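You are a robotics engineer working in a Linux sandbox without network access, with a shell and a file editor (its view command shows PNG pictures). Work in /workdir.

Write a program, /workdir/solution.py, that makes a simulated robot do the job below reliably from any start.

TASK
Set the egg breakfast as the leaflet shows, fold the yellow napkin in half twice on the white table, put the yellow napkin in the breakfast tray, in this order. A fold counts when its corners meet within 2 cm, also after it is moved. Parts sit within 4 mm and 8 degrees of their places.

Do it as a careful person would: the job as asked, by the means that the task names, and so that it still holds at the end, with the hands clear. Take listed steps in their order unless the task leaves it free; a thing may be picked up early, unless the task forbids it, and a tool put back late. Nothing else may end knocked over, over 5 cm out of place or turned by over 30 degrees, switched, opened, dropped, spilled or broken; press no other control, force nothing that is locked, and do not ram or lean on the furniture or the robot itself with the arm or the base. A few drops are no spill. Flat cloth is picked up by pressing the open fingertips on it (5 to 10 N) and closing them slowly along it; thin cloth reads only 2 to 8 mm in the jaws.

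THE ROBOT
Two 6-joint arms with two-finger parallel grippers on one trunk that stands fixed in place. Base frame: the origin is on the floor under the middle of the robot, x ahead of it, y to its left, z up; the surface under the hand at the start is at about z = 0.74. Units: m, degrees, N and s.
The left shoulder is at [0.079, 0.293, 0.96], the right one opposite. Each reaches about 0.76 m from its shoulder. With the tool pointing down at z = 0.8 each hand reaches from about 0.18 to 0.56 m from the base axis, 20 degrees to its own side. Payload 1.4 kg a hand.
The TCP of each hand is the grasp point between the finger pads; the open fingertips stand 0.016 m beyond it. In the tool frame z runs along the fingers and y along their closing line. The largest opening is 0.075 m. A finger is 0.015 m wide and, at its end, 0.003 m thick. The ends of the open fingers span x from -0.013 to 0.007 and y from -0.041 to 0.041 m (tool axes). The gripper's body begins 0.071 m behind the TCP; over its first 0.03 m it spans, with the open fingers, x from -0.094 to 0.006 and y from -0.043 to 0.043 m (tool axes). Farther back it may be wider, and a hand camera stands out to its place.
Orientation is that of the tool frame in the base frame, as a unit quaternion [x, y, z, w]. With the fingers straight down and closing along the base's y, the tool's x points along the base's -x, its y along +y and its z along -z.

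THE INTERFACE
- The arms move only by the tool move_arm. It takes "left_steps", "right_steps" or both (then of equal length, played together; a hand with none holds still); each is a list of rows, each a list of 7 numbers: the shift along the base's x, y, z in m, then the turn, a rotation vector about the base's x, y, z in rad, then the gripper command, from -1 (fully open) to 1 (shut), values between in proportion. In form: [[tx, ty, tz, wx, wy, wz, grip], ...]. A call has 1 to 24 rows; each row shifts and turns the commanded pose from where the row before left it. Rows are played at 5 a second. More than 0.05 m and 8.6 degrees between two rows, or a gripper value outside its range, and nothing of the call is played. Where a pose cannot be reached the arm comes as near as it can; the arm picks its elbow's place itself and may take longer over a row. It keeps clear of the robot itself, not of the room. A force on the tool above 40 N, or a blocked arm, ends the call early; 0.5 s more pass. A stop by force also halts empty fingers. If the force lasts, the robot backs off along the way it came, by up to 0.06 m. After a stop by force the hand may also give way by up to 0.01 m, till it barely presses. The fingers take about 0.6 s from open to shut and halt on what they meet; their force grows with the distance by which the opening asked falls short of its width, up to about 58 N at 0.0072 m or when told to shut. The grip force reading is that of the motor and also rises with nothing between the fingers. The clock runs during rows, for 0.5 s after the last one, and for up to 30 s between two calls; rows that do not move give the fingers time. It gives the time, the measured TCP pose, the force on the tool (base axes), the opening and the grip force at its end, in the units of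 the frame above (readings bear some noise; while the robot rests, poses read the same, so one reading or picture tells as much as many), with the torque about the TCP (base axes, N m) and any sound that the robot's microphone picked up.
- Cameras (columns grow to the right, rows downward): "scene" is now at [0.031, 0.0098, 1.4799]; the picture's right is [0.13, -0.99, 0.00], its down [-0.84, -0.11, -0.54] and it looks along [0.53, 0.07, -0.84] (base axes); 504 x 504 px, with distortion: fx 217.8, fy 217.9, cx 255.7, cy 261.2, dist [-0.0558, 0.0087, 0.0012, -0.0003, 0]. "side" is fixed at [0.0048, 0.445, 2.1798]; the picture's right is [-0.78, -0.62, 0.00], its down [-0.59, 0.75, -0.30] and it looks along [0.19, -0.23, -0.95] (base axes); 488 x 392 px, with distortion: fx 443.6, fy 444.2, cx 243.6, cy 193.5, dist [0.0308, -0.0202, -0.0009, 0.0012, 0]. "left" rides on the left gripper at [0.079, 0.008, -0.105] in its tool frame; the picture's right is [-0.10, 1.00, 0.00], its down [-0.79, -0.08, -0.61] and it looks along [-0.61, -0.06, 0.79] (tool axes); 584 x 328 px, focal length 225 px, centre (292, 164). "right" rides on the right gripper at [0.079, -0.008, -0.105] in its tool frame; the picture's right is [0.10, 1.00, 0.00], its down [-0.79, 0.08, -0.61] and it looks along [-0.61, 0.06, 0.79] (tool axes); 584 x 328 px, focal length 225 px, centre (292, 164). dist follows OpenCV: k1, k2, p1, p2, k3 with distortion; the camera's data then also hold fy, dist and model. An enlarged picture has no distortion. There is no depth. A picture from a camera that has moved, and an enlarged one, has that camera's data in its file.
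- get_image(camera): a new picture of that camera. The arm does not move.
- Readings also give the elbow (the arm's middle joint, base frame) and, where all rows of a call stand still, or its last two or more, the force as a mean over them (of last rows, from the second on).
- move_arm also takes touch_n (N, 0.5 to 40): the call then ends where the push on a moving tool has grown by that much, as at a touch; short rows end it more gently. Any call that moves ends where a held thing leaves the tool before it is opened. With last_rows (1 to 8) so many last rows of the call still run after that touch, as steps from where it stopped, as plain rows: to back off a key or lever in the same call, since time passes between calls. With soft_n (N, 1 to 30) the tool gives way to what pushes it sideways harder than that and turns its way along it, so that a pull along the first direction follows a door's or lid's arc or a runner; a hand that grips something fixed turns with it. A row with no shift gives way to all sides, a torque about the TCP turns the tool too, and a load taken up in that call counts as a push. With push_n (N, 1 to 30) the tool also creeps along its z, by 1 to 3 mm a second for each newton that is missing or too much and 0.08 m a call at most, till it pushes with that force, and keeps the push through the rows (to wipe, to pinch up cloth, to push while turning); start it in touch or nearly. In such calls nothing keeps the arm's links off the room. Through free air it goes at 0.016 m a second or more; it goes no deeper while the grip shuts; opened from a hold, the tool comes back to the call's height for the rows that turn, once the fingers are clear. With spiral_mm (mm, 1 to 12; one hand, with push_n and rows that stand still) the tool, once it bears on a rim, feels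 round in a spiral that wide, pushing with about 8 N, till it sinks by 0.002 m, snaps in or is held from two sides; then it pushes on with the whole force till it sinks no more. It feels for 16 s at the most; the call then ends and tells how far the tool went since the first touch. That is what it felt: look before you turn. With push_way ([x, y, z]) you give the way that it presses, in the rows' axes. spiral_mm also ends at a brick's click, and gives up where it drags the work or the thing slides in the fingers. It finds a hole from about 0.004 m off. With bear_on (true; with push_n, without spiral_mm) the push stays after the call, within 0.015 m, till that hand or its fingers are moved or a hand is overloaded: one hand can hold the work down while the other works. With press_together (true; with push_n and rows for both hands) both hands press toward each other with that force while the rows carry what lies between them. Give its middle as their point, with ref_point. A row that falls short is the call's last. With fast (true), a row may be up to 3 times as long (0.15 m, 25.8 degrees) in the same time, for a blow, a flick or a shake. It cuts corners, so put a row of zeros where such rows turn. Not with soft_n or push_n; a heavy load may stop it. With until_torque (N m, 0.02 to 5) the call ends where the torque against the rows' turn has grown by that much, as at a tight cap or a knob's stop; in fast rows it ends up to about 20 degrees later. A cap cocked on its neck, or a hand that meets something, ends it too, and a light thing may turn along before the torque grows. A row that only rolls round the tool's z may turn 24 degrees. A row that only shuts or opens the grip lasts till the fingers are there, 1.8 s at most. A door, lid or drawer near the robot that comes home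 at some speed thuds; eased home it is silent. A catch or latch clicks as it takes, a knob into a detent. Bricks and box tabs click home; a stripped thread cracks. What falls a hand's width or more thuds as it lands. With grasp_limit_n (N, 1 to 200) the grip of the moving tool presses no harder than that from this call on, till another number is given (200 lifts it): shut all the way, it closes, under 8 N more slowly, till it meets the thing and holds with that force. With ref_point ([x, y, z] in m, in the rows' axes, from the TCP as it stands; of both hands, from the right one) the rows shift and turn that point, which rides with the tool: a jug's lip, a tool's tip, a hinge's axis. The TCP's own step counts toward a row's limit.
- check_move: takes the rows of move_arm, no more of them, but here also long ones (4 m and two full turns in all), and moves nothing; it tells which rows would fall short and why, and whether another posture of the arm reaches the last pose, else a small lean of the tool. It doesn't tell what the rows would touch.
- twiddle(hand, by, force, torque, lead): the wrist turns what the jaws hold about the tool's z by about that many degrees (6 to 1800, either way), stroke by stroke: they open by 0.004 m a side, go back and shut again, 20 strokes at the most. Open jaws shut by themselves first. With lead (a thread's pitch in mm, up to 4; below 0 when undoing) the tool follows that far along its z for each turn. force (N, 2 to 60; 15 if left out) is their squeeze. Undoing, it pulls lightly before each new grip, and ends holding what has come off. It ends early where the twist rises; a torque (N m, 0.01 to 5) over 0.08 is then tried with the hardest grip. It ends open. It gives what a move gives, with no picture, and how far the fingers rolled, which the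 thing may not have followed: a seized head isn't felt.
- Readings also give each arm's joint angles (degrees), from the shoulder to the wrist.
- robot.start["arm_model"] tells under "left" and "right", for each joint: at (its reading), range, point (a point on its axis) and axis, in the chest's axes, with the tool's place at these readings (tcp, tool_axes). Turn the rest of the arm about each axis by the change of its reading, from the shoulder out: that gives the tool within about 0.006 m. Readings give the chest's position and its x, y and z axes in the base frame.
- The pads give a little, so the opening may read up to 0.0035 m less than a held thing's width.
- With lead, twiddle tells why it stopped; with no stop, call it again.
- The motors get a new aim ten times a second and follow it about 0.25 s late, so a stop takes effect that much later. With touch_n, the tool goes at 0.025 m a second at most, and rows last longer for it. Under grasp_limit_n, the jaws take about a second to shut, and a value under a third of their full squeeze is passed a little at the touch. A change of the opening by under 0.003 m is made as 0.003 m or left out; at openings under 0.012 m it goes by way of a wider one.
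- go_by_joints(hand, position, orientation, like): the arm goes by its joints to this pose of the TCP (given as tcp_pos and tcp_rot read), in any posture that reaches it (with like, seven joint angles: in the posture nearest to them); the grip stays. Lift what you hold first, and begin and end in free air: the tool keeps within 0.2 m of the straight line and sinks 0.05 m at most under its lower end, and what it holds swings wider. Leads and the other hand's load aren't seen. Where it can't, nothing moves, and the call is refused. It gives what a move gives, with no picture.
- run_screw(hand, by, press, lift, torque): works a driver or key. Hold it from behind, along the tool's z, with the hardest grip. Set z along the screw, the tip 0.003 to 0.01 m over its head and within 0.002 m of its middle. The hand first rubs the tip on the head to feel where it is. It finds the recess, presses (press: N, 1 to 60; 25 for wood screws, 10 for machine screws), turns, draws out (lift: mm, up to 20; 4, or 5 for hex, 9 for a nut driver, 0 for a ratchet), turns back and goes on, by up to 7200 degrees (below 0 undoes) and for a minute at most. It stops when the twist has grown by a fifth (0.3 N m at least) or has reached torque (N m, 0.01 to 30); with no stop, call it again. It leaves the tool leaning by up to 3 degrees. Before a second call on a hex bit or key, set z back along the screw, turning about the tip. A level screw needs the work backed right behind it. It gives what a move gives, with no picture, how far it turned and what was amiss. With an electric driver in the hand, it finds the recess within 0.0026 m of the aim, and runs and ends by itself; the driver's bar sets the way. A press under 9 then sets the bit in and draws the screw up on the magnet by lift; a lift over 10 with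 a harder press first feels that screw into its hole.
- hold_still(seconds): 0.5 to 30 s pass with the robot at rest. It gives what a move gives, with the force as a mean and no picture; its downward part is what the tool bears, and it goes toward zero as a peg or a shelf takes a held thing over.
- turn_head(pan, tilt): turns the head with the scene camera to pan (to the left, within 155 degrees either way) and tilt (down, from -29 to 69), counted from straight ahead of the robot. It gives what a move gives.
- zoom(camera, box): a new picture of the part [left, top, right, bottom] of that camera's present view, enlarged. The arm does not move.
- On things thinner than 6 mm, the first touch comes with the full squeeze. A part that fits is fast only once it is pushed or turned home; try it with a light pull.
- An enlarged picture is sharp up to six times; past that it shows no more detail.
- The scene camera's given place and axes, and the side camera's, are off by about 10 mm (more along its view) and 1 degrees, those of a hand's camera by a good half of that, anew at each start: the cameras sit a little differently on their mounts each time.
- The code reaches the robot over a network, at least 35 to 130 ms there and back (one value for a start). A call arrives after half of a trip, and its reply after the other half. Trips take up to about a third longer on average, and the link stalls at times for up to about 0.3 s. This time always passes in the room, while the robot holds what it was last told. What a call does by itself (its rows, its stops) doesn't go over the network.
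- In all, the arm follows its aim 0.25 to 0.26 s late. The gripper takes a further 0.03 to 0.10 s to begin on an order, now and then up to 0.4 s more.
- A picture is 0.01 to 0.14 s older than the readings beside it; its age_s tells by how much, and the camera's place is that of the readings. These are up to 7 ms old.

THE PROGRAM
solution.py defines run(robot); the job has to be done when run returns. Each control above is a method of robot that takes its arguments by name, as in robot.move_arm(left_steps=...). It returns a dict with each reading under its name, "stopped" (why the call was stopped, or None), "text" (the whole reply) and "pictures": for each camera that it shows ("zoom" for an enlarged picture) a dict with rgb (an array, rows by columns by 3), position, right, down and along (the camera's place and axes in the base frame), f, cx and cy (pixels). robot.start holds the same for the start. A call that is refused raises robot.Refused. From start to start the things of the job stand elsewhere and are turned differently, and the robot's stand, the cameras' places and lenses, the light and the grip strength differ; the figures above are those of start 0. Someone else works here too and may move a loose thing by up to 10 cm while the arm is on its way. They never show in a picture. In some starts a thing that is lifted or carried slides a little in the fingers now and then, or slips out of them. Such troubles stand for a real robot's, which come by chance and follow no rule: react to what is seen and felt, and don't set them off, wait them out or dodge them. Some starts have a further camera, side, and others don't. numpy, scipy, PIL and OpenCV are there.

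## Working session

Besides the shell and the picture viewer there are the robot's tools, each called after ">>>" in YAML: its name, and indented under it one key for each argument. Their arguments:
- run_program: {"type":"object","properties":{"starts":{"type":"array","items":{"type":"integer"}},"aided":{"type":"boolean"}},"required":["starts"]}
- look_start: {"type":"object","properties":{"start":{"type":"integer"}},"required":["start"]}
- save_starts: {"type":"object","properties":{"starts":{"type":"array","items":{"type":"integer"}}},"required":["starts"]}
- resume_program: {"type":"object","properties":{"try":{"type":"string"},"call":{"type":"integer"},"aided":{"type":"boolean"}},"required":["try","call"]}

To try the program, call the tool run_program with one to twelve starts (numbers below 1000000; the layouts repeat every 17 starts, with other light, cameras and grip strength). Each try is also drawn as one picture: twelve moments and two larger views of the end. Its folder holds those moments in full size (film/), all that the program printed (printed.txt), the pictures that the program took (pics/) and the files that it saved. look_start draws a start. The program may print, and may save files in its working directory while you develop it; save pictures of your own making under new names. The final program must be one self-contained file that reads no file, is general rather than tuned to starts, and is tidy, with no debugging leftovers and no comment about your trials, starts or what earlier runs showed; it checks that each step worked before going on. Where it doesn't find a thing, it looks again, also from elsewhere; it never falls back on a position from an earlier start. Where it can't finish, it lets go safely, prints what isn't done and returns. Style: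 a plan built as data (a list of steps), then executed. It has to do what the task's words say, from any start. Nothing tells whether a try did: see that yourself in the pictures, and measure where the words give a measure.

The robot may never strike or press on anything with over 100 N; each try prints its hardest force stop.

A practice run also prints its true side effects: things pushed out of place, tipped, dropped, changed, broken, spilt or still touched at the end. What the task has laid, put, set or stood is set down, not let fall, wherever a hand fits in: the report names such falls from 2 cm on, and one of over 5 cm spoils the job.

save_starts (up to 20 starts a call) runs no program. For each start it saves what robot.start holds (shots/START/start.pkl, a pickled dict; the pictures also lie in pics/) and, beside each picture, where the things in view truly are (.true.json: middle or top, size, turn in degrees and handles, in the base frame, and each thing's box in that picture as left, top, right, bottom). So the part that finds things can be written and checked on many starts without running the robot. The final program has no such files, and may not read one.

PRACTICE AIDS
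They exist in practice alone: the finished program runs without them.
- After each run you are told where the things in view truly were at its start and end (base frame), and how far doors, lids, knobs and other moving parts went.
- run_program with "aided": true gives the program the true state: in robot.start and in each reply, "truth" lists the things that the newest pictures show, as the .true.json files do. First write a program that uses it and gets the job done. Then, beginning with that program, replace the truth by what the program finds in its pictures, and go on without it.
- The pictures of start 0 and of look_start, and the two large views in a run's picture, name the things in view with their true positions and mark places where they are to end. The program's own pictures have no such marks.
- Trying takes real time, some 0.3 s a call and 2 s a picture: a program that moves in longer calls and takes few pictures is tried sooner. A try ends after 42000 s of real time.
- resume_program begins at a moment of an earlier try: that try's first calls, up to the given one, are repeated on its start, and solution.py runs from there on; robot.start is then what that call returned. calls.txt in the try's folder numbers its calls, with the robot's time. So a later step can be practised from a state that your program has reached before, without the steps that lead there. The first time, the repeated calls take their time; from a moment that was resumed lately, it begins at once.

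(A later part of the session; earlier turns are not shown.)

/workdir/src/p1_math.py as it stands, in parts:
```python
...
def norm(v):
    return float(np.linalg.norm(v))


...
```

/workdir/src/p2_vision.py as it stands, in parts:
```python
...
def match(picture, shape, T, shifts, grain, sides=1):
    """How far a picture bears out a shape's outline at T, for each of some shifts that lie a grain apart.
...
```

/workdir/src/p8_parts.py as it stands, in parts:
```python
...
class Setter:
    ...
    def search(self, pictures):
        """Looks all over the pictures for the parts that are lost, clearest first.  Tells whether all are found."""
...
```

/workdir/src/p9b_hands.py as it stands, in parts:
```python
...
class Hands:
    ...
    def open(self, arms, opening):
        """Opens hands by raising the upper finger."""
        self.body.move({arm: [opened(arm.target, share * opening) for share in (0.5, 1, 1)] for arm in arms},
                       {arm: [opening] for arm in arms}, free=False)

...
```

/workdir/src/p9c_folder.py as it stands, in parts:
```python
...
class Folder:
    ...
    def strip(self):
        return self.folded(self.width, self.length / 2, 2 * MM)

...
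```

>>> run_program:
  starts: [154,156,157,158,159,162,163,166,167,169,160,161]
  aided: true

```text
start 154: the program ran to its end; ended at 367 s after 214 calls; force stops 0; side effects: none; picture: runs/030_start154/film.png
truly, at the start (base frame, m): breakfast tray middle [0.444, -0.028, 0.751], turned -95.0 degrees; egg cup middle [0.431, -0.229, 0.765], turned -87.0 degrees; brown boiled egg middle [0.509, -0.293, 0.776], turned -87.0 degrees; egg cup middle [0.434, -0.297, 0.765], turned -87.0 degrees; white boiled egg middle [0.424, -0.413, 0.768], turned 34.0 degrees; salt shaker middle [0.58, -0.22, 0.772], turned -87.0 degrees; pepper shaker middle [0.584, -0.288, 0.772], turned -87.0 degrees; wooden egg spoon middle [0.353, -0.268, 0.756], turned -87.0 degrees; yellow napkin middle [0.444, 0.319, 0.742], its own corners [[0.623, 0.143, 0.74], [0.624, 0.496, 0.74], [0.264, 0.493, 0.74], [0.263, 0.144, 0.74]], 100% lying open; white table top [0.596, -0.19, 0.74], turned 90.0 degrees; breakfast tray top [0.387, -0.024, 0.746], turned -95.0 degrees; egg cup tray middle [0.457, -0.261, 0.748], turned -87.0 degrees
truly, at the end (base frame, m): breakfast tray middle [0.444, -0.028, 0.751], turned -95.0 degrees; egg cup middle [0.431, -0.229, 0.765], turned -87.0 degrees; brown boiled egg middle [0.509, -0.293, 0.776], turned -87.0 degrees; egg cup middle [0.434, -0.297, 0.765], turned -87.0 degrees; white boiled egg middle [0.424, -0.413, 0.768], turned 34.0 degrees; salt shaker middle [0.58, -0.22, 0.772], turned -87.0 degrees; pepper shaker middle [0.584, -0.288, 0.772], turned -87.0 degrees; wooden egg spoon middle [0.353, -0.268, 0.756], turned -87.0 degrees; yellow napkin middle [0.456, 0.442, 0.745], its own corners [[0.39,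 0.519, 0.74], [0.417, 0.542, 0.76], [0.41, 0.535, 0.749], [0.388, 0.521, 0.741]], 25% lying open; white table top [0.596, -0.19, 0.74], turned 90.0 degrees; breakfast tray top [0.387, -0.024, 0.746], turned -95.0 degrees
ended: the napkin cannot be gripped

start 156: the program ran to its end; ended at 365 s after 201 calls; force stops 0; side effects: none; picture: runs/030_start156/film.png
truly, at the start (base frame, m): breakfast tray middle [0.502, -0.083, 0.751], turned -82.0 degrees; egg cup middle [0.483, -0.276, 0.765], turned -90.0 degrees; brown boiled egg middle [0.47, -0.344, 0.772], turned -161.0 degrees; egg cup middle [0.489, -0.45, 0.761], turned -88.0 degrees; white boiled egg middle [0.558, -0.276, 0.776], turned -90.0 degrees; salt shaker middle [0.633, -0.276, 0.772], turned -90.0 degrees; pepper shaker middle [0.633, -0.344, 0.772], turned -90.0 degrees; wooden egg spoon middle [0.403, -0.311, 0.756], turned -90.0 degrees; yellow napkin middle [0.484, 0.279, 0.742], its own corners [[0.669, 0.109, 0.74], [0.657, 0.463, 0.74], [0.298, 0.447, 0.74], [0.309, 0.098, 0.74]], 100% lying open; white table top [0.646, -0.24, 0.74], turned 90.0 degrees; breakfast tray top [0.445, -0.091, 0.746], turned -82.0 degrees; egg cup tray middle [0.508, -0.31, 0.748], turned -90.0 degrees
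truly, at the end (base frame, m): breakfast tray middle [0.502, -0.083, 0.751], turned -82.0 degrees; egg cup middle [0.483, -0.276, 0.765], turned -90.0 degrees; brown boiled egg middle [0.47, -0.344, 0.772], turned -161.0 degrees; egg cup middle [0.489, -0.45, 0.761], turned -88.0 degrees; white boiled egg middle [0.558, -0.276, 0.776], turned -90.0 degrees; salt shaker middle [0.633, -0.276, 0.772], turned -90.0 degrees; pepper shaker middle [0.633, -0.344, 0.772], turned -90.0 degrees; wooden egg spoon middle [0.403, -0.311, 0.756], turned -90.0 degrees; yellow napkin middle [0.459, -0.099, 0.756], its own corners [[0.384, -0.032, 0.746], [0.528, -0.157, 0.768], [0.351, -0.021, 0.753], [0.348, -0.028, 0.746]], 28% lying open; white table top [0.646, -0.24, 0.74], turned 90.0 degrees; breakfast tray top [0.445, -0.091, 0.746], turned -82.0 degrees

start 157: the program ran to its end; ended at 419 s after 248 calls; force stops 0; side effects: none; picture: runs/030_start157/film.png
truly, at the start (base frame, m): breakfast tray middle [0.393, -0.063, 0.751], turned -92.0 degrees; egg cup middle [0.384, -0.296, 0.765], turned 29.0 degrees; brown boiled egg middle [0.45, -0.438, 0.768], turned 110.0 degrees; egg cup middle [0.37, -0.423, 0.761], turned -35.0 degrees; white boiled egg middle [0.461, -0.27, 0.776], turned -89.0 degrees; salt shaker middle [0.536, -0.268, 0.772], turned -89.0 degrees; pepper shaker middle [0.537, -0.336, 0.772], turned -89.0 degrees; wooden egg spoon middle [0.306, -0.308, 0.756], turned -89.0 degrees; yellow napkin middle [0.409, 0.259, 0.742], its own corners [[0.607, 0.104, 0.74], [0.567, 0.456, 0.74], [0.21, 0.412, 0.74], [0.249, 0.064, 0.74]], 100% lying open; white table top [0.546, -0.24, 0.74], turned 90.0 degrees; breakfast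 tray top [0.336, -0.061, 0.746], turned -92.0 degrees; egg cup tray middle [0.411, -0.305, 0.748], turned -89.0 degrees
truly, at the end (base frame, m): breakfast tray middle [0.393, -0.069, 0.751], turned -91.0 degrees; egg cup middle [0.384, -0.296, 0.765], turned 29.0 degrees; brown boiled egg middle [0.45, -0.438, 0.768], turned 110.0 degrees; egg cup middle [0.37, -0.423, 0.761], turned -35.0 degrees; white boiled egg middle [0.461, -0.27, 0.776], turned -89.0 degrees; salt shaker middle [0.536, -0.268, 0.772], turned -89.0 degrees; pepper shaker middle [0.537, -0.336, 0.772], turned -89.0 degrees; wooden egg spoon middle [0.306, -0.308, 0.756], turned -89.0 degrees; yellow napkin middle [0.339, -0.069, 0.756], its own corners [[0.283, 0.006, 0.746], [0.419, -0.185, 0.767], [0.246, 0.015, 0.761], [0.245, 0.033, 0.746]], 28% lying open; white table top [0.546, -0.24, 0.74], turned 90.0 degrees; breakfast tray top [0.335, -0.067, 0.746], turned -91.0 degrees

start 158: the program ran to its end; ended at 373 s after 219 calls; force stops 0; side effects: none; picture: runs/030_start158/film.png
truly, at the start (base frame, m): breakfast tray middle [0.479, -0.115, 0.751], turned -90.0 degrees; egg cup middle [0.425, -0.315, 0.765], turned -91.0 degrees; brown boiled egg middle [0.51, -0.504, 0.768], turned 26.0 degrees; egg cup middle [0.423, -0.383, 0.765], turned -91.0 degrees; white boiled egg middle [0.5, -0.317, 0.776], turned -91.0 degrees; salt shaker middle [0.575, -0.319, 0.772], turned -91.0 degrees; pepper shaker middle [0.573, -0.387, 0.772], turned -91.0 degrees; wooden egg spoon middle [0.344, -0.348, 0.756], turned -91.0 degrees; yellow napkin middle [0.443, 0.202, 0.742], its own corners [[0.612, 0.016, 0.74], [0.632, 0.369, 0.74], [0.273, 0.386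, 0.74], [0.252, 0.038, 0.74]], 100% lying open; white table top [0.596, -0.29, 0.74], turned 90.0 degrees; breakfast tray top [0.421, -0.115, 0.746], turned -90.0 degrees; egg cup tray middle [0.449, -0.35, 0.748], turned -91.0 degrees
truly, at the end (base frame, m): breakfast tray middle [0.479, -0.115, 0.751], turned -90.0 degrees; egg cup middle [0.425, -0.315, 0.765], turned -91.0 degrees; brown boiled egg middle [0.51, -0.504, 0.768], turned 26.0 degrees; egg cup middle [0.423, -0.383, 0.765], turned -91.0 degrees; white boiled egg middle [0.5, -0.317, 0.776], turned -91.0 degrees; salt shaker middle [0.575, -0.319, 0.772], turned -91.0 degrees; pepper shaker middle [0.573, -0.387, 0.772], turned -91.0 degrees; wooden egg spoon middle [0.344, -0.348, 0.756], turned -91.0 degrees; yellow napkin middle [0.422, -0.099, 0.752], its own corners [[0.353, -0.013, 0.748], [0.354, -0.024, 0.754], [0.351, -0.026, 0.754], [0.344, -0.027, 0.752]], 23% lying open; white table top [0.596, -0.29, 0.74], turned 90.0 degrees; breakfast tray top [0.421, -0.115, 0.746], turned -90.0 degrees

start 159: the program ran to its end; ended at 390 s after 215 calls; force stops 0; side effects: none; picture: runs/030_start159/film.png
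truly, at the start (base frame, m): breakfast tray middle [0.467, -0.162, 0.751], turned -89.0 degrees; egg cup middle [0.482, -0.537, 0.761], turned -26.0 degrees; brown boiled egg middle [0.508, -0.444, 0.776], turned -90.0 degrees; egg cup middle [0.407, -0.39, 0.765], turned 98.0 degrees; white boiled egg middle [0.407, -0.529, 0.768], turned 108.0 degrees; salt shaker middle [0.583, -0.376, 0.772], turned -90.0 degrees; pepper shaker middle [0.583, -0.444, 0.772], turned -90.0 degrees; wooden egg spoon middle [0.353, -0.41, 0.756], turned -90.0 degrees; yellow napkin middle [0.442, 0.173, 0.742], its own corners [[0.633, 0.011, 0.74], [0.608, 0.363, 0.74], [0.25, 0.334, 0.74], [0.274, -0.014, 0.74]], 100% lying open; white table top [0.596, -0.34, 0.74], turned 90.0 degrees; breakfast tray top [0.409, -0.162, 0.746], turned -89.0 degrees; egg cup tray middle [0.458, -0.41, 0.748], turned -90.0 degrees
truly, at the end (base frame, m): breakfast tray middle [0.467, -0.162, 0.751], turned -89.0 degrees; egg cup middle [0.482, -0.537, 0.761], turned -26.0 degrees; brown boiled egg middle [0.508, -0.444, 0.776], turned -90.0 degrees; egg cup middle [0.407, -0.39, 0.765], turned 98.0 degrees; white boiled egg middle [0.407, -0.529, 0.768], turned 108.0 degrees; salt shaker middle [0.583, -0.376, 0.772], turned -90.0 degrees; pepper shaker middle [0.583, -0.444, 0.772], turned -90.0 degrees; wooden egg spoon middle [0.353, -0.41, 0.756], turned -90.0 degrees; yellow napkin middle [0.404, -0.148, 0.753], its own corners [[0.323, -0.094, 0.746], [0.328, -0.08, 0.76], [0.327, -0.074, 0.758], [0.322, -0.075, 0.747]], 23% lying open; white table top [0.596, -0.34, 0.74], turned 90.0 degrees; breakfast tray top [0.409, -0.162, 0.746], turned -89.0 degrees; egg cup tray middle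 [0.458, -0.41, 0.748], turned -90.0 degrees

start 162: the program ran to its end; ended at 326 s after 194 calls; force stops 0; side effects: none; picture: runs/030_start162/film.png
truly, at the start (base frame, m): breakfast tray middle [0.526, -0.123, 0.751], turned -92.0 degrees; egg cup middle [0.513, -0.317, 0.765], turned -172.0 degrees; brown boiled egg middle [0.451, -0.481, 0.768], turned -64.0 degrees; egg cup middle [0.496, -0.393, 0.765], turned -89.0 degrees; white boiled egg middle [0.549, -0.484, 0.768], turned -4.0 degrees; salt shaker middle [0.645, -0.323, 0.772], turned -89.0 degrees; pepper shaker middle [0.646, -0.391, 0.772], turned -89.0 degrees; wooden egg spoon middle [0.416, -0.36, 0.756], turned -89.0 degrees; yellow napkin middle [0.529, 0.217, 0.742], its own corners [[0.695, 0.029, 0.74], [0.72, 0.382, 0.74], [0.361, 0.403, 0.74], [0.336, 0.055, 0.74]], 100% lying open; white table top [0.646, -0.29, 0.74], turned 90.0 degrees; breakfast tray top [0.469, -0.121, 0.746], turned -92.0 degrees; egg cup tray middle [0.521, -0.359, 0.748], turned -89.0 degrees
truly, at the end (base frame, m): breakfast tray middle [0.526, -0.123, 0.751], turned -92.0 degrees; egg cup middle [0.513, -0.317, 0.765], turned -172.0 degrees; brown boiled egg middle [0.451, -0.481, 0.768], turned -64.0 degrees; egg cup middle [0.496, -0.393, 0.765], turned -89.0 degrees; white boiled egg middle [0.549, -0.484, 0.768], turned -4.0 degrees; salt shaker middle [0.645, -0.323, 0.772], turned -89.0 degrees; pepper shaker middle [0.646, -0.391, 0.772], turned -89.0 degrees; wooden egg spoon middle [0.416, -0.36, 0.756], turned -89.0 degrees; yellow napkin middle [0.467, -0.112, 0.753], its own corners [[0.39, -0.041, 0.746], [0.4, -0.047, 0.76], [0.395, -0.032, 0.751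], [0.393, -0.029, 0.75]], 24% lying open; white table top [0.646, -0.29, 0.74], turned 90.0 degrees; breakfast tray top [0.469, -0.121, 0.746], turned -92.0 degrees

start 163: the program ran to its end; ended at 365 s after 208 calls; force stops 0; side effects: none; picture: runs/030_start163/film.png
truly, at the start (base frame, m): breakfast tray middle [0.525, -0.217, 0.751], turned -93.0 degrees; egg cup middle [0.482, -0.416, 0.765], turned -89.0 degrees; brown boiled egg middle [0.56, -0.587, 0.768], turned 35.0 degrees; egg cup middle [0.452, -0.602, 0.761], turned 121.0 degrees; white boiled egg middle [0.512, -0.475, 0.772], turned -4.0 degrees; salt shaker middle [0.632, -0.412, 0.772], turned -89.0 degrees; pepper shaker middle [0.634, -0.48, 0.772], turned -89.0 degrees; wooden egg spoon middle [0.403, -0.453, 0.756], turned -89.0 degrees; yellow napkin middle [0.523, 0.123, 0.742], its own corners [[0.702, -0.053, 0.74], [0.703, 0.3, 0.74], [0.343, 0.298, 0.74], [0.341, -0.052, 0.74]], 100% lying open; white table top [0.646, -0.39, 0.74], turned 90.0 degrees; breakfast tray top [0.467, -0.214, 0.746], turned -93.0 degrees; egg cup tray middle [0.508, -0.45, 0.748], turned -89.0 degrees
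truly, at the end (base frame, m): breakfast tray middle [0.525, -0.217, 0.751], turned -93.0 degrees; egg cup middle [0.482, -0.416, 0.765], turned -89.0 degrees; brown boiled egg middle [0.56, -0.587, 0.768], turned 35.0 degrees; egg cup middle [0.452, -0.602, 0.761], turned 121.0 degrees; white boiled egg middle [0.512, -0.475, 0.772], turned -4.0 degrees; salt shaker middle [0.632, -0.412, 0.772], turned -89.0 degrees; pepper shaker middle [0.634, -0.48, 0.772], turned -89.0 degrees; wooden egg spoon middle [0.403, -0.453, 0.756], turned -89.0 degrees; yellow napkin middle [0.461, -0.191, 0.752], its own corners [[0.388, -0.124, 0.746], [0.406, -0.116, 0.749], [0.395, -0.114, 0.749], [0.387, -0.114, 0.746]], 20% lying open; white table top [0.646, -0.39, 0.74], turned 90.0 degrees; breakfast tray top [0.467, -0.214, 0.746], turned -93.0 degrees

start 166: the program ran to its end; ended at 358 s after 202 calls; force stops 0; side effects: none; picture: runs/030_start166/film.png
truly, at the start (base frame, m): breakfast tray middle [0.41, -0.108, 0.751], turned 92.0 degrees; egg cup middle [0.356, -0.319, 0.765], turned -115.0 degrees; brown boiled egg middle [0.384, -0.514, 0.768], turned 157.0 degrees; egg cup middle [0.456, -0.465, 0.761], turned 6.0 degrees; white boiled egg middle [0.454, -0.322, 0.776], turned -92.0 degrees; salt shaker middle [0.529, -0.324, 0.772], turned -92.0 degrees; pepper shaker middle [0.527, -0.392, 0.772], turned -92.0 degrees; wooden egg spoon middle [0.298, -0.351, 0.756], turned -92.0 degrees; yellow napkin middle [0.421, 0.199, 0.742], its own corners [[0.6, 0.023, 0.74], [0.601, 0.376, 0.74], [0.24, 0.373, 0.74], [0.24, 0.024, 0.74]], 100% lying open; white table top [0.546, -0.29, 0.74], turned 90.0 degrees; breakfast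 tray top [0.467, -0.106, 0.746], turned 92.0 degrees; egg cup tray middle [0.403, -0.354, 0.748], turned -92.0 degrees; leaflet middle [0.738, -0.011, 0.873], turned -99.0 degrees
truly, at the end (base frame, m): breakfast tray middle [0.41, -0.108, 0.751], turned 92.0 degrees; egg cup middle [0.356, -0.319, 0.765], turned -115.0 degrees; brown boiled egg middle [0.384, -0.514, 0.768], turned 157.0 degrees; egg cup middle [0.456, -0.465, 0.761], turned 6.0 degrees; white boiled egg middle [0.454, -0.322, 0.776], turned -92.0 degrees; salt shaker middle [0.529, -0.324, 0.772], turned -92.0 degrees; pepper shaker middle [0.527, -0.392, 0.772], turned -92.0 degrees; wooden egg spoon middle [0.298, -0.351, 0.756], turned -92.0 degrees; yellow napkin middle [0.458, -0.097, 0.753], its own corners [[0.379, -0.047, 0.762], [0.385, -0.02, 0.754], [0.377, -0.033, 0.763], [0.379, -0.036, 0.762]], 23% lying open; white table top [0.546, -0.29, 0.74], turned 90.0 degrees; breakfast tray top [0.467, -0.106, 0.746], turned 92.0 degrees; egg cup tray middle [0.403, -0.354, 0.748], turned -92.0 degrees

start 167: the program ran to its end; ended at 374 s after 216 calls; force stops 0; side effects: none; picture: runs/030_start167/film.png
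truly, at the start (base frame, m): breakfast tray middle [0.477, -0.071, 0.751], turned 92.0 degrees; egg cup middle [0.405, -0.352, 0.765], turned 90.0 degrees; brown boiled egg middle [0.398, -0.307, 0.765], turned 53.0 degrees; egg cup middle [0.5, -0.441, 0.761], turned 12.0 degrees; white boiled egg middle [0.428, -0.456, 0.768], turned -26.0 degrees; salt shaker middle [0.583, -0.276, 0.772], turned -90.0 degrees; pepper shaker middle [0.583, -0.344, 0.772], turned -90.0 degrees; wooden egg spoon middle [0.353, -0.311, 0.756], turned -90.0 degrees; yellow napkin middle [0.471, 0.249, 0.742], its own corners [[0.65, 0.073, 0.74], [0.651, 0.426, 0.74], [0.29, 0.423, 0.74], [0.29, 0.074, 0.74]], 100% lying open; white table top [0.596, -0.24, 0.74], turned 90.0 degrees; breakfast tray top [0.535, -0.069, 0.746], turned 92.0 degrees; egg cup tray middle [0.458, -0.31, 0.748], turned -90.0 degrees
truly, at the end (base frame, m): breakfast tray middle [0.477, -0.071, 0.751], turned 92.0 degrees; egg cup middle [0.405, -0.352, 0.765], turned 90.0 degrees; brown boiled egg middle [0.398, -0.307, 0.765], turned 53.0 degrees; egg cup middle [0.5, -0.441, 0.761], turned 12.0 degrees; white boiled egg middle [0.428, -0.456, 0.768], turned -26.0 degrees; salt shaker middle [0.583, -0.276, 0.772], turned -90.0 degrees; pepper shaker middle [0.583, -0.344, 0.772], turned -90.0 degrees; wooden egg spoon middle [0.353, -0.311, 0.756], turned -90.0 degrees; yellow napkin middle [0.532, -0.055, 0.755], its own corners [[0.536, 0.044, 0.746], [0.467, 0.027, 0.753], [0.459, 0.028, 0.755], [0.449, 0.019, 0.746]], 25% lying open; white table top [0.596, -0.24, 0.74], turned 90.0 degrees; breakfast tray top [0.535, -0.069, 0.746], turned 92.0 degrees

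start 169: the program ran to its end; ended at 356 s after 199 calls; force stops 0; side effects: none; picture: runs/030_start169/film.png
truly, at the start (base frame, m): breakfast tray middle [0.495, -0.242, 0.751], turned -92.0 degrees; egg cup middle [0.439, -0.506, 0.765], turned 89.0 degrees; brown boiled egg middle [0.508, -0.494, 0.776], turned -90.0 degrees; egg cup middle [0.478, -0.614, 0.761], turned 131.0 degrees; white boiled egg middle [0.508, -0.426, 0.776], turned -90.0 degrees; salt shaker middle [0.583, -0.426, 0.772], turned -90.0 degrees; pepper shaker middle [0.583, -0.494, 0.772], turned -90.0 degrees; wooden egg spoon middle [0.353, -0.461, 0.756], turned -90.0 degrees; yellow napkin middle [0.473, 0.112, 0.742], its own corners [[0.623, -0.089, 0.74], [0.678, 0.26, 0.74], [0.321, 0.312, 0.74], [0.267, -0.033, 0.74]], 100% lying open; white table top [0.596, -0.39, 0.74], turned 90.0 degrees; breakfast tray top [0.437, -0.24, 0.746], turned -92.0 degrees; egg cup tray middle [0.458, -0.46, 0.748], turned -90.0 degrees
truly, at the end (base frame, m): breakfast tray middle [0.495, -0.242, 0.751], turned -92.0 degrees; egg cup middle [0.439, -0.506, 0.765], turned 89.0 degrees; brown boiled egg middle [0.508, -0.494, 0.776], turned -90.0 degrees; egg cup middle [0.478, -0.614, 0.761], turned 131.0 degrees; white boiled egg middle [0.508, -0.426, 0.776], turned -90.0 degrees; salt shaker middle [0.583, -0.426, 0.772], turned -90.0 degrees; pepper shaker middle [0.583, -0.494, 0.772], turned -90.0 degrees; wooden egg spoon middle [0.353, -0.461, 0.756], turned -90.0 degrees; yellow napkin middle [0.464, 0.258, 0.745], its own corners [[0.397, 0.336, 0.738], [0.408, 0.348, 0.755], [0.411, 0.351, 0.741], [0.402, 0.349, 0.735]], 25% lying open;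 white table top [0.596, -0.39, 0.74], turned 90.0 degrees; breakfast tray top [0.437, -0.24, 0.746], turned -92.0 degrees; egg cup tray middle [0.458, -0.46, 0.748], turned -90.0 degrees
ended: the napkin cannot be gripped

start 160: the program ran to its end; ended at 405 s after 234 calls; force stops 0; side effects: none; picture: runs/030_start160/film.png
truly, at the start (base frame, m): breakfast tray middle [0.455, -0.119, 0.751], turned -85.0 degrees; egg cup middle [0.497, -0.467, 0.761], turned 11.0 degrees; brown boiled egg middle [0.508, -0.394, 0.776], turned -90.0 degrees; egg cup middle [0.425, -0.366, 0.765], turned 97.0 degrees; white boiled egg middle [0.508, -0.326, 0.776], turned -90.0 degrees; salt shaker middle [0.583, -0.326, 0.772], turned -90.0 degrees; pepper shaker middle [0.583, -0.394, 0.772], turned -90.0 degrees; wooden egg spoon middle [0.353, -0.361, 0.756], turned -90.0 degrees; yellow napkin middle [0.462, 0.224, 0.742], its own corners [[0.63, 0.038, 0.74], [0.651, 0.391, 0.74], [0.292, 0.408, 0.74], [0.271, 0.06, 0.74]], 100% lying open; white table top [0.596, -0.29, 0.74], turned 90.0 degrees; breakfast tray top [0.398, -0.124, 0.746], turned -85.0 degrees; egg cup tray middle [0.458, -0.36, 0.748], turned -90.0 degrees
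truly, at the end (base frame, m): breakfast tray middle [0.455, -0.119, 0.751], turned -85.0 degrees; egg cup middle [0.497, -0.467, 0.761], turned 11.0 degrees; brown boiled egg middle [0.508, -0.394, 0.776], turned -90.0 degrees; egg cup middle [0.425, -0.366, 0.765], turned 97.0 degrees; white boiled egg middle [0.508, -0.326, 0.776], turned -90.0 degrees; salt shaker middle [0.583, -0.326, 0.772], turned -90.0 degrees; pepper shaker middle [0.583, -0.394, 0.772], turned -90.0 degrees; wooden egg spoon middle [0.353, -0.361, 0.756], turned -90.0 degrees; yellow napkin middle [0.393, -0.109, 0.752], its own corners [[0.354, -0.022, 0.746], [0.314, -0.042, 0.749], [0.305, -0.034, 0.749], [0.304, -0.045, 0.749]], 24% lying open; white table top [0.596, -0.29, 0.74], turned 90.0 degrees; breakfast tray top [0.398, -0.124, 0.746], turned -85.0 degrees

start 161: the program ran to its end; ended at 391 s after 218 calls; force stops 0; side effects: none; picture: runs/030_start161/film.png
truly, at the start (base frame, m): breakfast tray middle [0.491, -0.028, 0.751], turned -93.0 degrees; egg cup middle [0.416, -0.246, 0.765], turned -81.0 degrees; brown boiled egg middle [0.512, -0.378, 0.763], turned 29.0 degrees; egg cup middle [0.426, -0.313, 0.765], turned -81.0 degrees; white boiled egg middle [0.49, -0.234, 0.776], turned -81.0 degrees; salt shaker middle [0.564, -0.223, 0.772], turned -81.0 degrees; pepper shaker middle [0.574, -0.29, 0.772], turned -81.0 degrees; wooden egg spoon middle [0.342, -0.292, 0.756], turned -81.0 degrees; yellow napkin middle [0.48, 0.325, 0.742], its own corners [[0.667, 0.157, 0.74], [0.651, 0.511, 0.74], [0.292, 0.491, 0.74], [0.307, 0.142, 0.74]], 100% lying open; white table top [0.596, -0.19, 0.74], turned 90.0 degrees; breakfast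 tray top [0.434, -0.024, 0.746], turned -93.0 degrees; egg cup tray middle [0.445, -0.276, 0.748], turned -81.0 degrees
truly, at the end (base frame, m): breakfast tray middle [0.491, -0.028, 0.751], turned -93.0 degrees; egg cup middle [0.416, -0.246, 0.765], turned -81.0 degrees; brown boiled egg middle [0.512, -0.378, 0.763], turned 29.0 degrees; egg cup middle [0.426, -0.313, 0.765], turned -81.0 degrees; white boiled egg middle [0.49, -0.234, 0.776], turned -81.0 degrees; salt shaker middle [0.564, -0.223, 0.772], turned -81.0 degrees; pepper shaker middle [0.574, -0.29, 0.772], turned -81.0 degrees; wooden egg spoon middle [0.342, -0.292, 0.756], turned -81.0 degrees; yellow napkin middle [0.518, 0.473, 0.743], its own corners [[0.451, 0.531, 0.739], [0.486, 0.561, 0.721], [0.458, 0.552, 0.722], [0.461, 0.555, 0.713]], 24% lying open; white table top [0.596, -0.19, 0.74], turned 90.0 degrees; breakfast tray top [0.434, -0.024, 0.746], turned -93.0 degrees
ended: the napkin cannot be gripped
```

```bash
cd /workdir; cat > tmp/sm.py <<'E'
# compact summary of a cloth run
import sys,re,glob,json
import numpy as np
run=sys.argv[1]
for d in sorted(glob.glob(f'runs/{run}_start*')):
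    L=[re.sub(r'^\[\d+ t=\d+ r=\d+\] *','',l) for l in open(d+'/log.txt')]
    def K(lab,n=-1):
        h=[l for l in L if re.match(lab+r' \[\[',l)]
        return np.array(json.loads(re.search(r'\[\[.*?\]\]',h[n]).group())) if h else None
    def rel(lab,n=-1):
        k=K(lab,n)
        if k is None: return '-'
        return ' '.join(','.join(map(str,k[i]-k[0])) for i in (1,2,3))+' =%d'%max(np.linalg.norm(a-b) for a in k for b in k)
    def pr(lab):
        k=K(lab)
        return '-' if k is None else ','.join(map(str,k[3]-k[0]))+' '+','.join(map(str,k[2]-k[1]))
    g=lambda p:[l.strip() for l in L if re.match(p,l)]
    st=g('straddle'); rh=K('raise hem 0'); b=K('both'); f0=K('fold 0')
    print(d[-3:],g('variant')[0][8:],'| K3z',rh[3,2] if rh is not None else '', 'str',re.sub(r' ','',st[0][11:26]) if st else '','hem',(f0[0,0],f0[1,0]) if f0 is not None else '','| rel',pr('release 1'),'F1',pr('FOLD 1'))
    print('    pre',rel(r'fold again \d'),'| F2',rel('FOLD 2'),'| grip',rel('gripped'),'| tray',rel('IN tray'), *g('ENDED'))
E
python3 tmp/sm.py 030 | sed 's/np.int64//g'
```

```text
154 tail 23 tight 0 | K3z 4 str [33,-18,-21] hem ((403), (369)) | rel 0,2,1 0,-2,3 F1 0,2,1 -1,-3,4
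    pre -27,6,17 -24,7,10 -2,-2,1 =32 | F2 -32,6,12 -25,8,4 -2,-2,1 =34 | grip -31,349,20 -35,347,22 -1,3,0 =350 | tray - ENDED the napkin cannot be gripped
156 tail 30 tight 6 | K3z 10 str [34,-22,-25] hem ((428), (396)) | rel -18,7,2 -4,12,0 F1 -18,7,1 -4,12,0
    pre -4,16,6 -17,4,14 -18,2,0 =22 | F2 -4,16,3 -19,3,6 -17,2,0 =20 | grip 38,1,7 20,18,18 15,11,17 =38 | tray 144,-125,22 -33,11,7 -36,4,0 =223
157 tail 23 tight 12 | K3z 19 str [37,-15,-41] hem ((452), (379)) | rel -57,13,11 -3,3,6 F1 -60,8,10 -7,2,10
    pre -31,11,5 -55,8,5 -63,7,5 =63 | F2 -34,12,1 -56,8,1 -65,6,0 =65 | grip 36,24,10 31,44,18 36,55,19 =68 | tray 136,-191,21 -37,9,15 -38,27,0 =279
158 tail 30 tight 0 | K3z 3 str [35,-17,-22] hem ((392), (394)) | rel 13,-1,4 1,-2,2 F1 13,-1,3 -1,-2,2
    pre 12,4,15 11,6,14 15,-5,5 =19 | F2 12,2,6 13,2,5 15,-6,1 =16 | grip 0,-8,-1 -2,-10,-1 -10,-12,0 =15 | tray 1,-11,6 -2,-13,6 -9,-14,4 =17
159 tail 23 tight 6 | K3z 5 str [38,-17,-24] hem ((389), (382)) | rel -18,5,10 -2,-1,0 F1 -19,4,3 -2,-1,0
    pre -17,3,14 -25,6,10 -18,-2,0 =27 | F2 -18,3,8 -24,7,1 -17,-1,0 =25 | grip 7,16,4 11,22,4 3,18,5 =24 | tray 5,14,14 4,20,12 -1,19,1 =23
160 tail 23 tight 0 | K3z 4 str [34,-17,-24] hem ((416), (386)) | rel -24,12,8 -6,-2,1 F1 -26,12,7 -6,-2,1
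    pre -22,5,9 -26,1,7 -22,5,6 =26 | F2 -23,5,3 -25,0,2 -22,4,2 =25 | grip 20,18,10 17,25,13 16,17,10 =32 | tray -40,-20,3 -49,-12,3 -50,-23,3 =55
161 tail 30 tight 6 | K3z 10 str [33,-17,-29] hem ((456), (372)) | rel -31,4,8 12,1,24 F1 -31,7,11 12,1,24
    pre -44,5,8 -27,-4,11 -36,-4,12 =45 | F2 -44,5,2 -27,-4,6 -36,-5,4 =44 | grip -49,342,27 -38,349,28 -34,10,12 =352 | tray - ENDED the napkin cannot be gripped
162 tail 30 tight 12 | K3z 14 str [35,-7,-42] hem ((394), (381)) | rel -17,9,0 -1,4,3 F1 -17,9,0 -1,4,2
    pre -8,11,11 -10,5,4 -13,2,0 =17 | F2 -6,10,2 -10,5,1 -13,2,0 =13 | grip 6,-5,-3 7,11,2 6,12,2 =17 | tray 10,-6,14 5,9,5 3,12,4 =21
163 tail 23 tight 0 | K3z 2 str [38,-11,-24] hem ((375), (372)) | rel -7,2,1 5,-5,1 F1 -8,2,2 3,-6,1
    pre -11,1,13 -7,4,11 -7,-1,1 =17 | F2 -12,2,5 -9,4,4 -8,0,1 =13 | grip 19,7,-3 11,10,0 2,9,2 =20 | tray 18,8,3 7,10,3 -1,10,0 =19
166 tail 30 tight 6 | K3z 13 str [26,-17,-25] hem ((423), (388)) | rel -14,4,13 2,3,1 F1 -16,3,9 -1,3,1
    pre -14,8,9 -13,2,10 -10,2,5 =18 | F2 -23,7,4 -12,0,10 -9,0,0 =24 | grip 16,26,4 4,15,4 3,9,2 =30 | tray 6,27,-8 -2,14,1 0,11,0 =28
167 tail 23 tight 12 | K3z 19 str [35,-11,-41] hem ((415), (382)) | rel -26,1,0 8,10,0 F1 -26,1,0 8,10,0
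    pre -33,5,8 -37,-2,8 -23,-6,0 =37 | F2 -35,6,4 -37,0,0 -23,-6,0 =37 | grip 23,31,19 16,31,20 8,21,19 =43 | tray -69,-17,7 -77,-16,9 -87,-25,0 =90
169 tail 30 tight 0 | K3z 4 str [38,-13,-24] hem ((383), (377)) | rel -13,7,0 -3,-4,2 F1 -14,6,0 -3,-4,2
    pre -15,4,5 -18,5,1 -14,1,0 =18 | F2 -15,5,4 -18,6,1 -14,2,0 =19 | grip 14,349,19 8,346,21 -13,6,0 =349 | tray - ENDED the napkin cannot be gripped
```

```bash
cd /workdir; ls src tmp | head -100; wc -l src/p*.py; cat build.sh
```

```text
src:
dev.py
e1.py
e10.py
e11.py
e12.py
e13.py
e14.py
e15.py
e16.py
e17.py
e18.py
e19.py
e2.py
e20.py
e21.py
e22.py
e23.py
e24.py
e3.py
e4.py
e5.py
e6.py
e7.py
e8.py
e9.py
exp_base.py
kin.py
off.py
p1_math.py
p2_vision.py
p3_shapes.py
p4_robot.py
p5_belief.py
p6_find.py
p7_cell.py
p8_parts.py
p9a_napkin_sight.py
p9b_hands.py
p9c_folder.py
vis0.py
x_cloth.py
x_cone.py
x_f2.py
x_f3.py
x_face.py
x_flap.py
x_fold.py
x_parts.py
x_spy.py
x_two.py

tmp:
a.py
a.txt
b.py
b.txt
bat.py
bat2.py
bat3.py
c.py
cal.pkl
cal.py
cal1.py
cal2.py
cal3.py
cal4.py
cal_68.pkl
cal_69.pkl
cal_70.pkl
cal_72.pkl
cal_76.pkl
cal_77.pkl
cal_78.pkl
cal_79.pkl
cal_81.pkl
cal_82.pkl
cal_83.pkl
cal_84.pkl
calx.pkl
close.pkl
cor.py
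cup.png
cv.py
d8.py
data.pkl
e1.py
e2.py
e3.py
ed.py
egg.png
eo.py
ext.py
ext2.py
f16.txt
f4.txt
fake.py
fake2.py
fakec.py
fakep.py
   142 src/p1_math.py
   267 src/p2_vision.py
   302 src/p3_shapes.py
   274 src/p4_robot.py
   124 src/p5_belief.py
    71 src/p6_find.py
   127 src/p7_cell.py
   513 src/p8_parts.py
    93 src/p9a_napkin_sight.py
   161 src/p9b_hands.py
   526 src/p9c_folder.py
  2600 total
#!/bin/bash
cd /workdir
if [ -z "$1" ]; then cat src/p[0-9]*.py > solution.py; else cat src/p[0-9]*.py src/dev.py "$@" > solution.py; fi
python3 - <<'P'
import ast,collections
t=ast.parse(open('solution.py').read()); n=collections.Counter()
for s in t.body:
    if isinstance(s,(ast.FunctionDef,ast.ClassDef)): n[s.name]+=1
    elif isinstance(s,ast.Assign):
        for x in s.targets:
            for y in ast.walk(x):
                if isinstance(y,ast.Name) and isinstance(y.ctx,ast.Store): n[y.id]+=1
print('duplicates:',[k for k,v in n.items() if v>1])
P
wc -l solution.py
```

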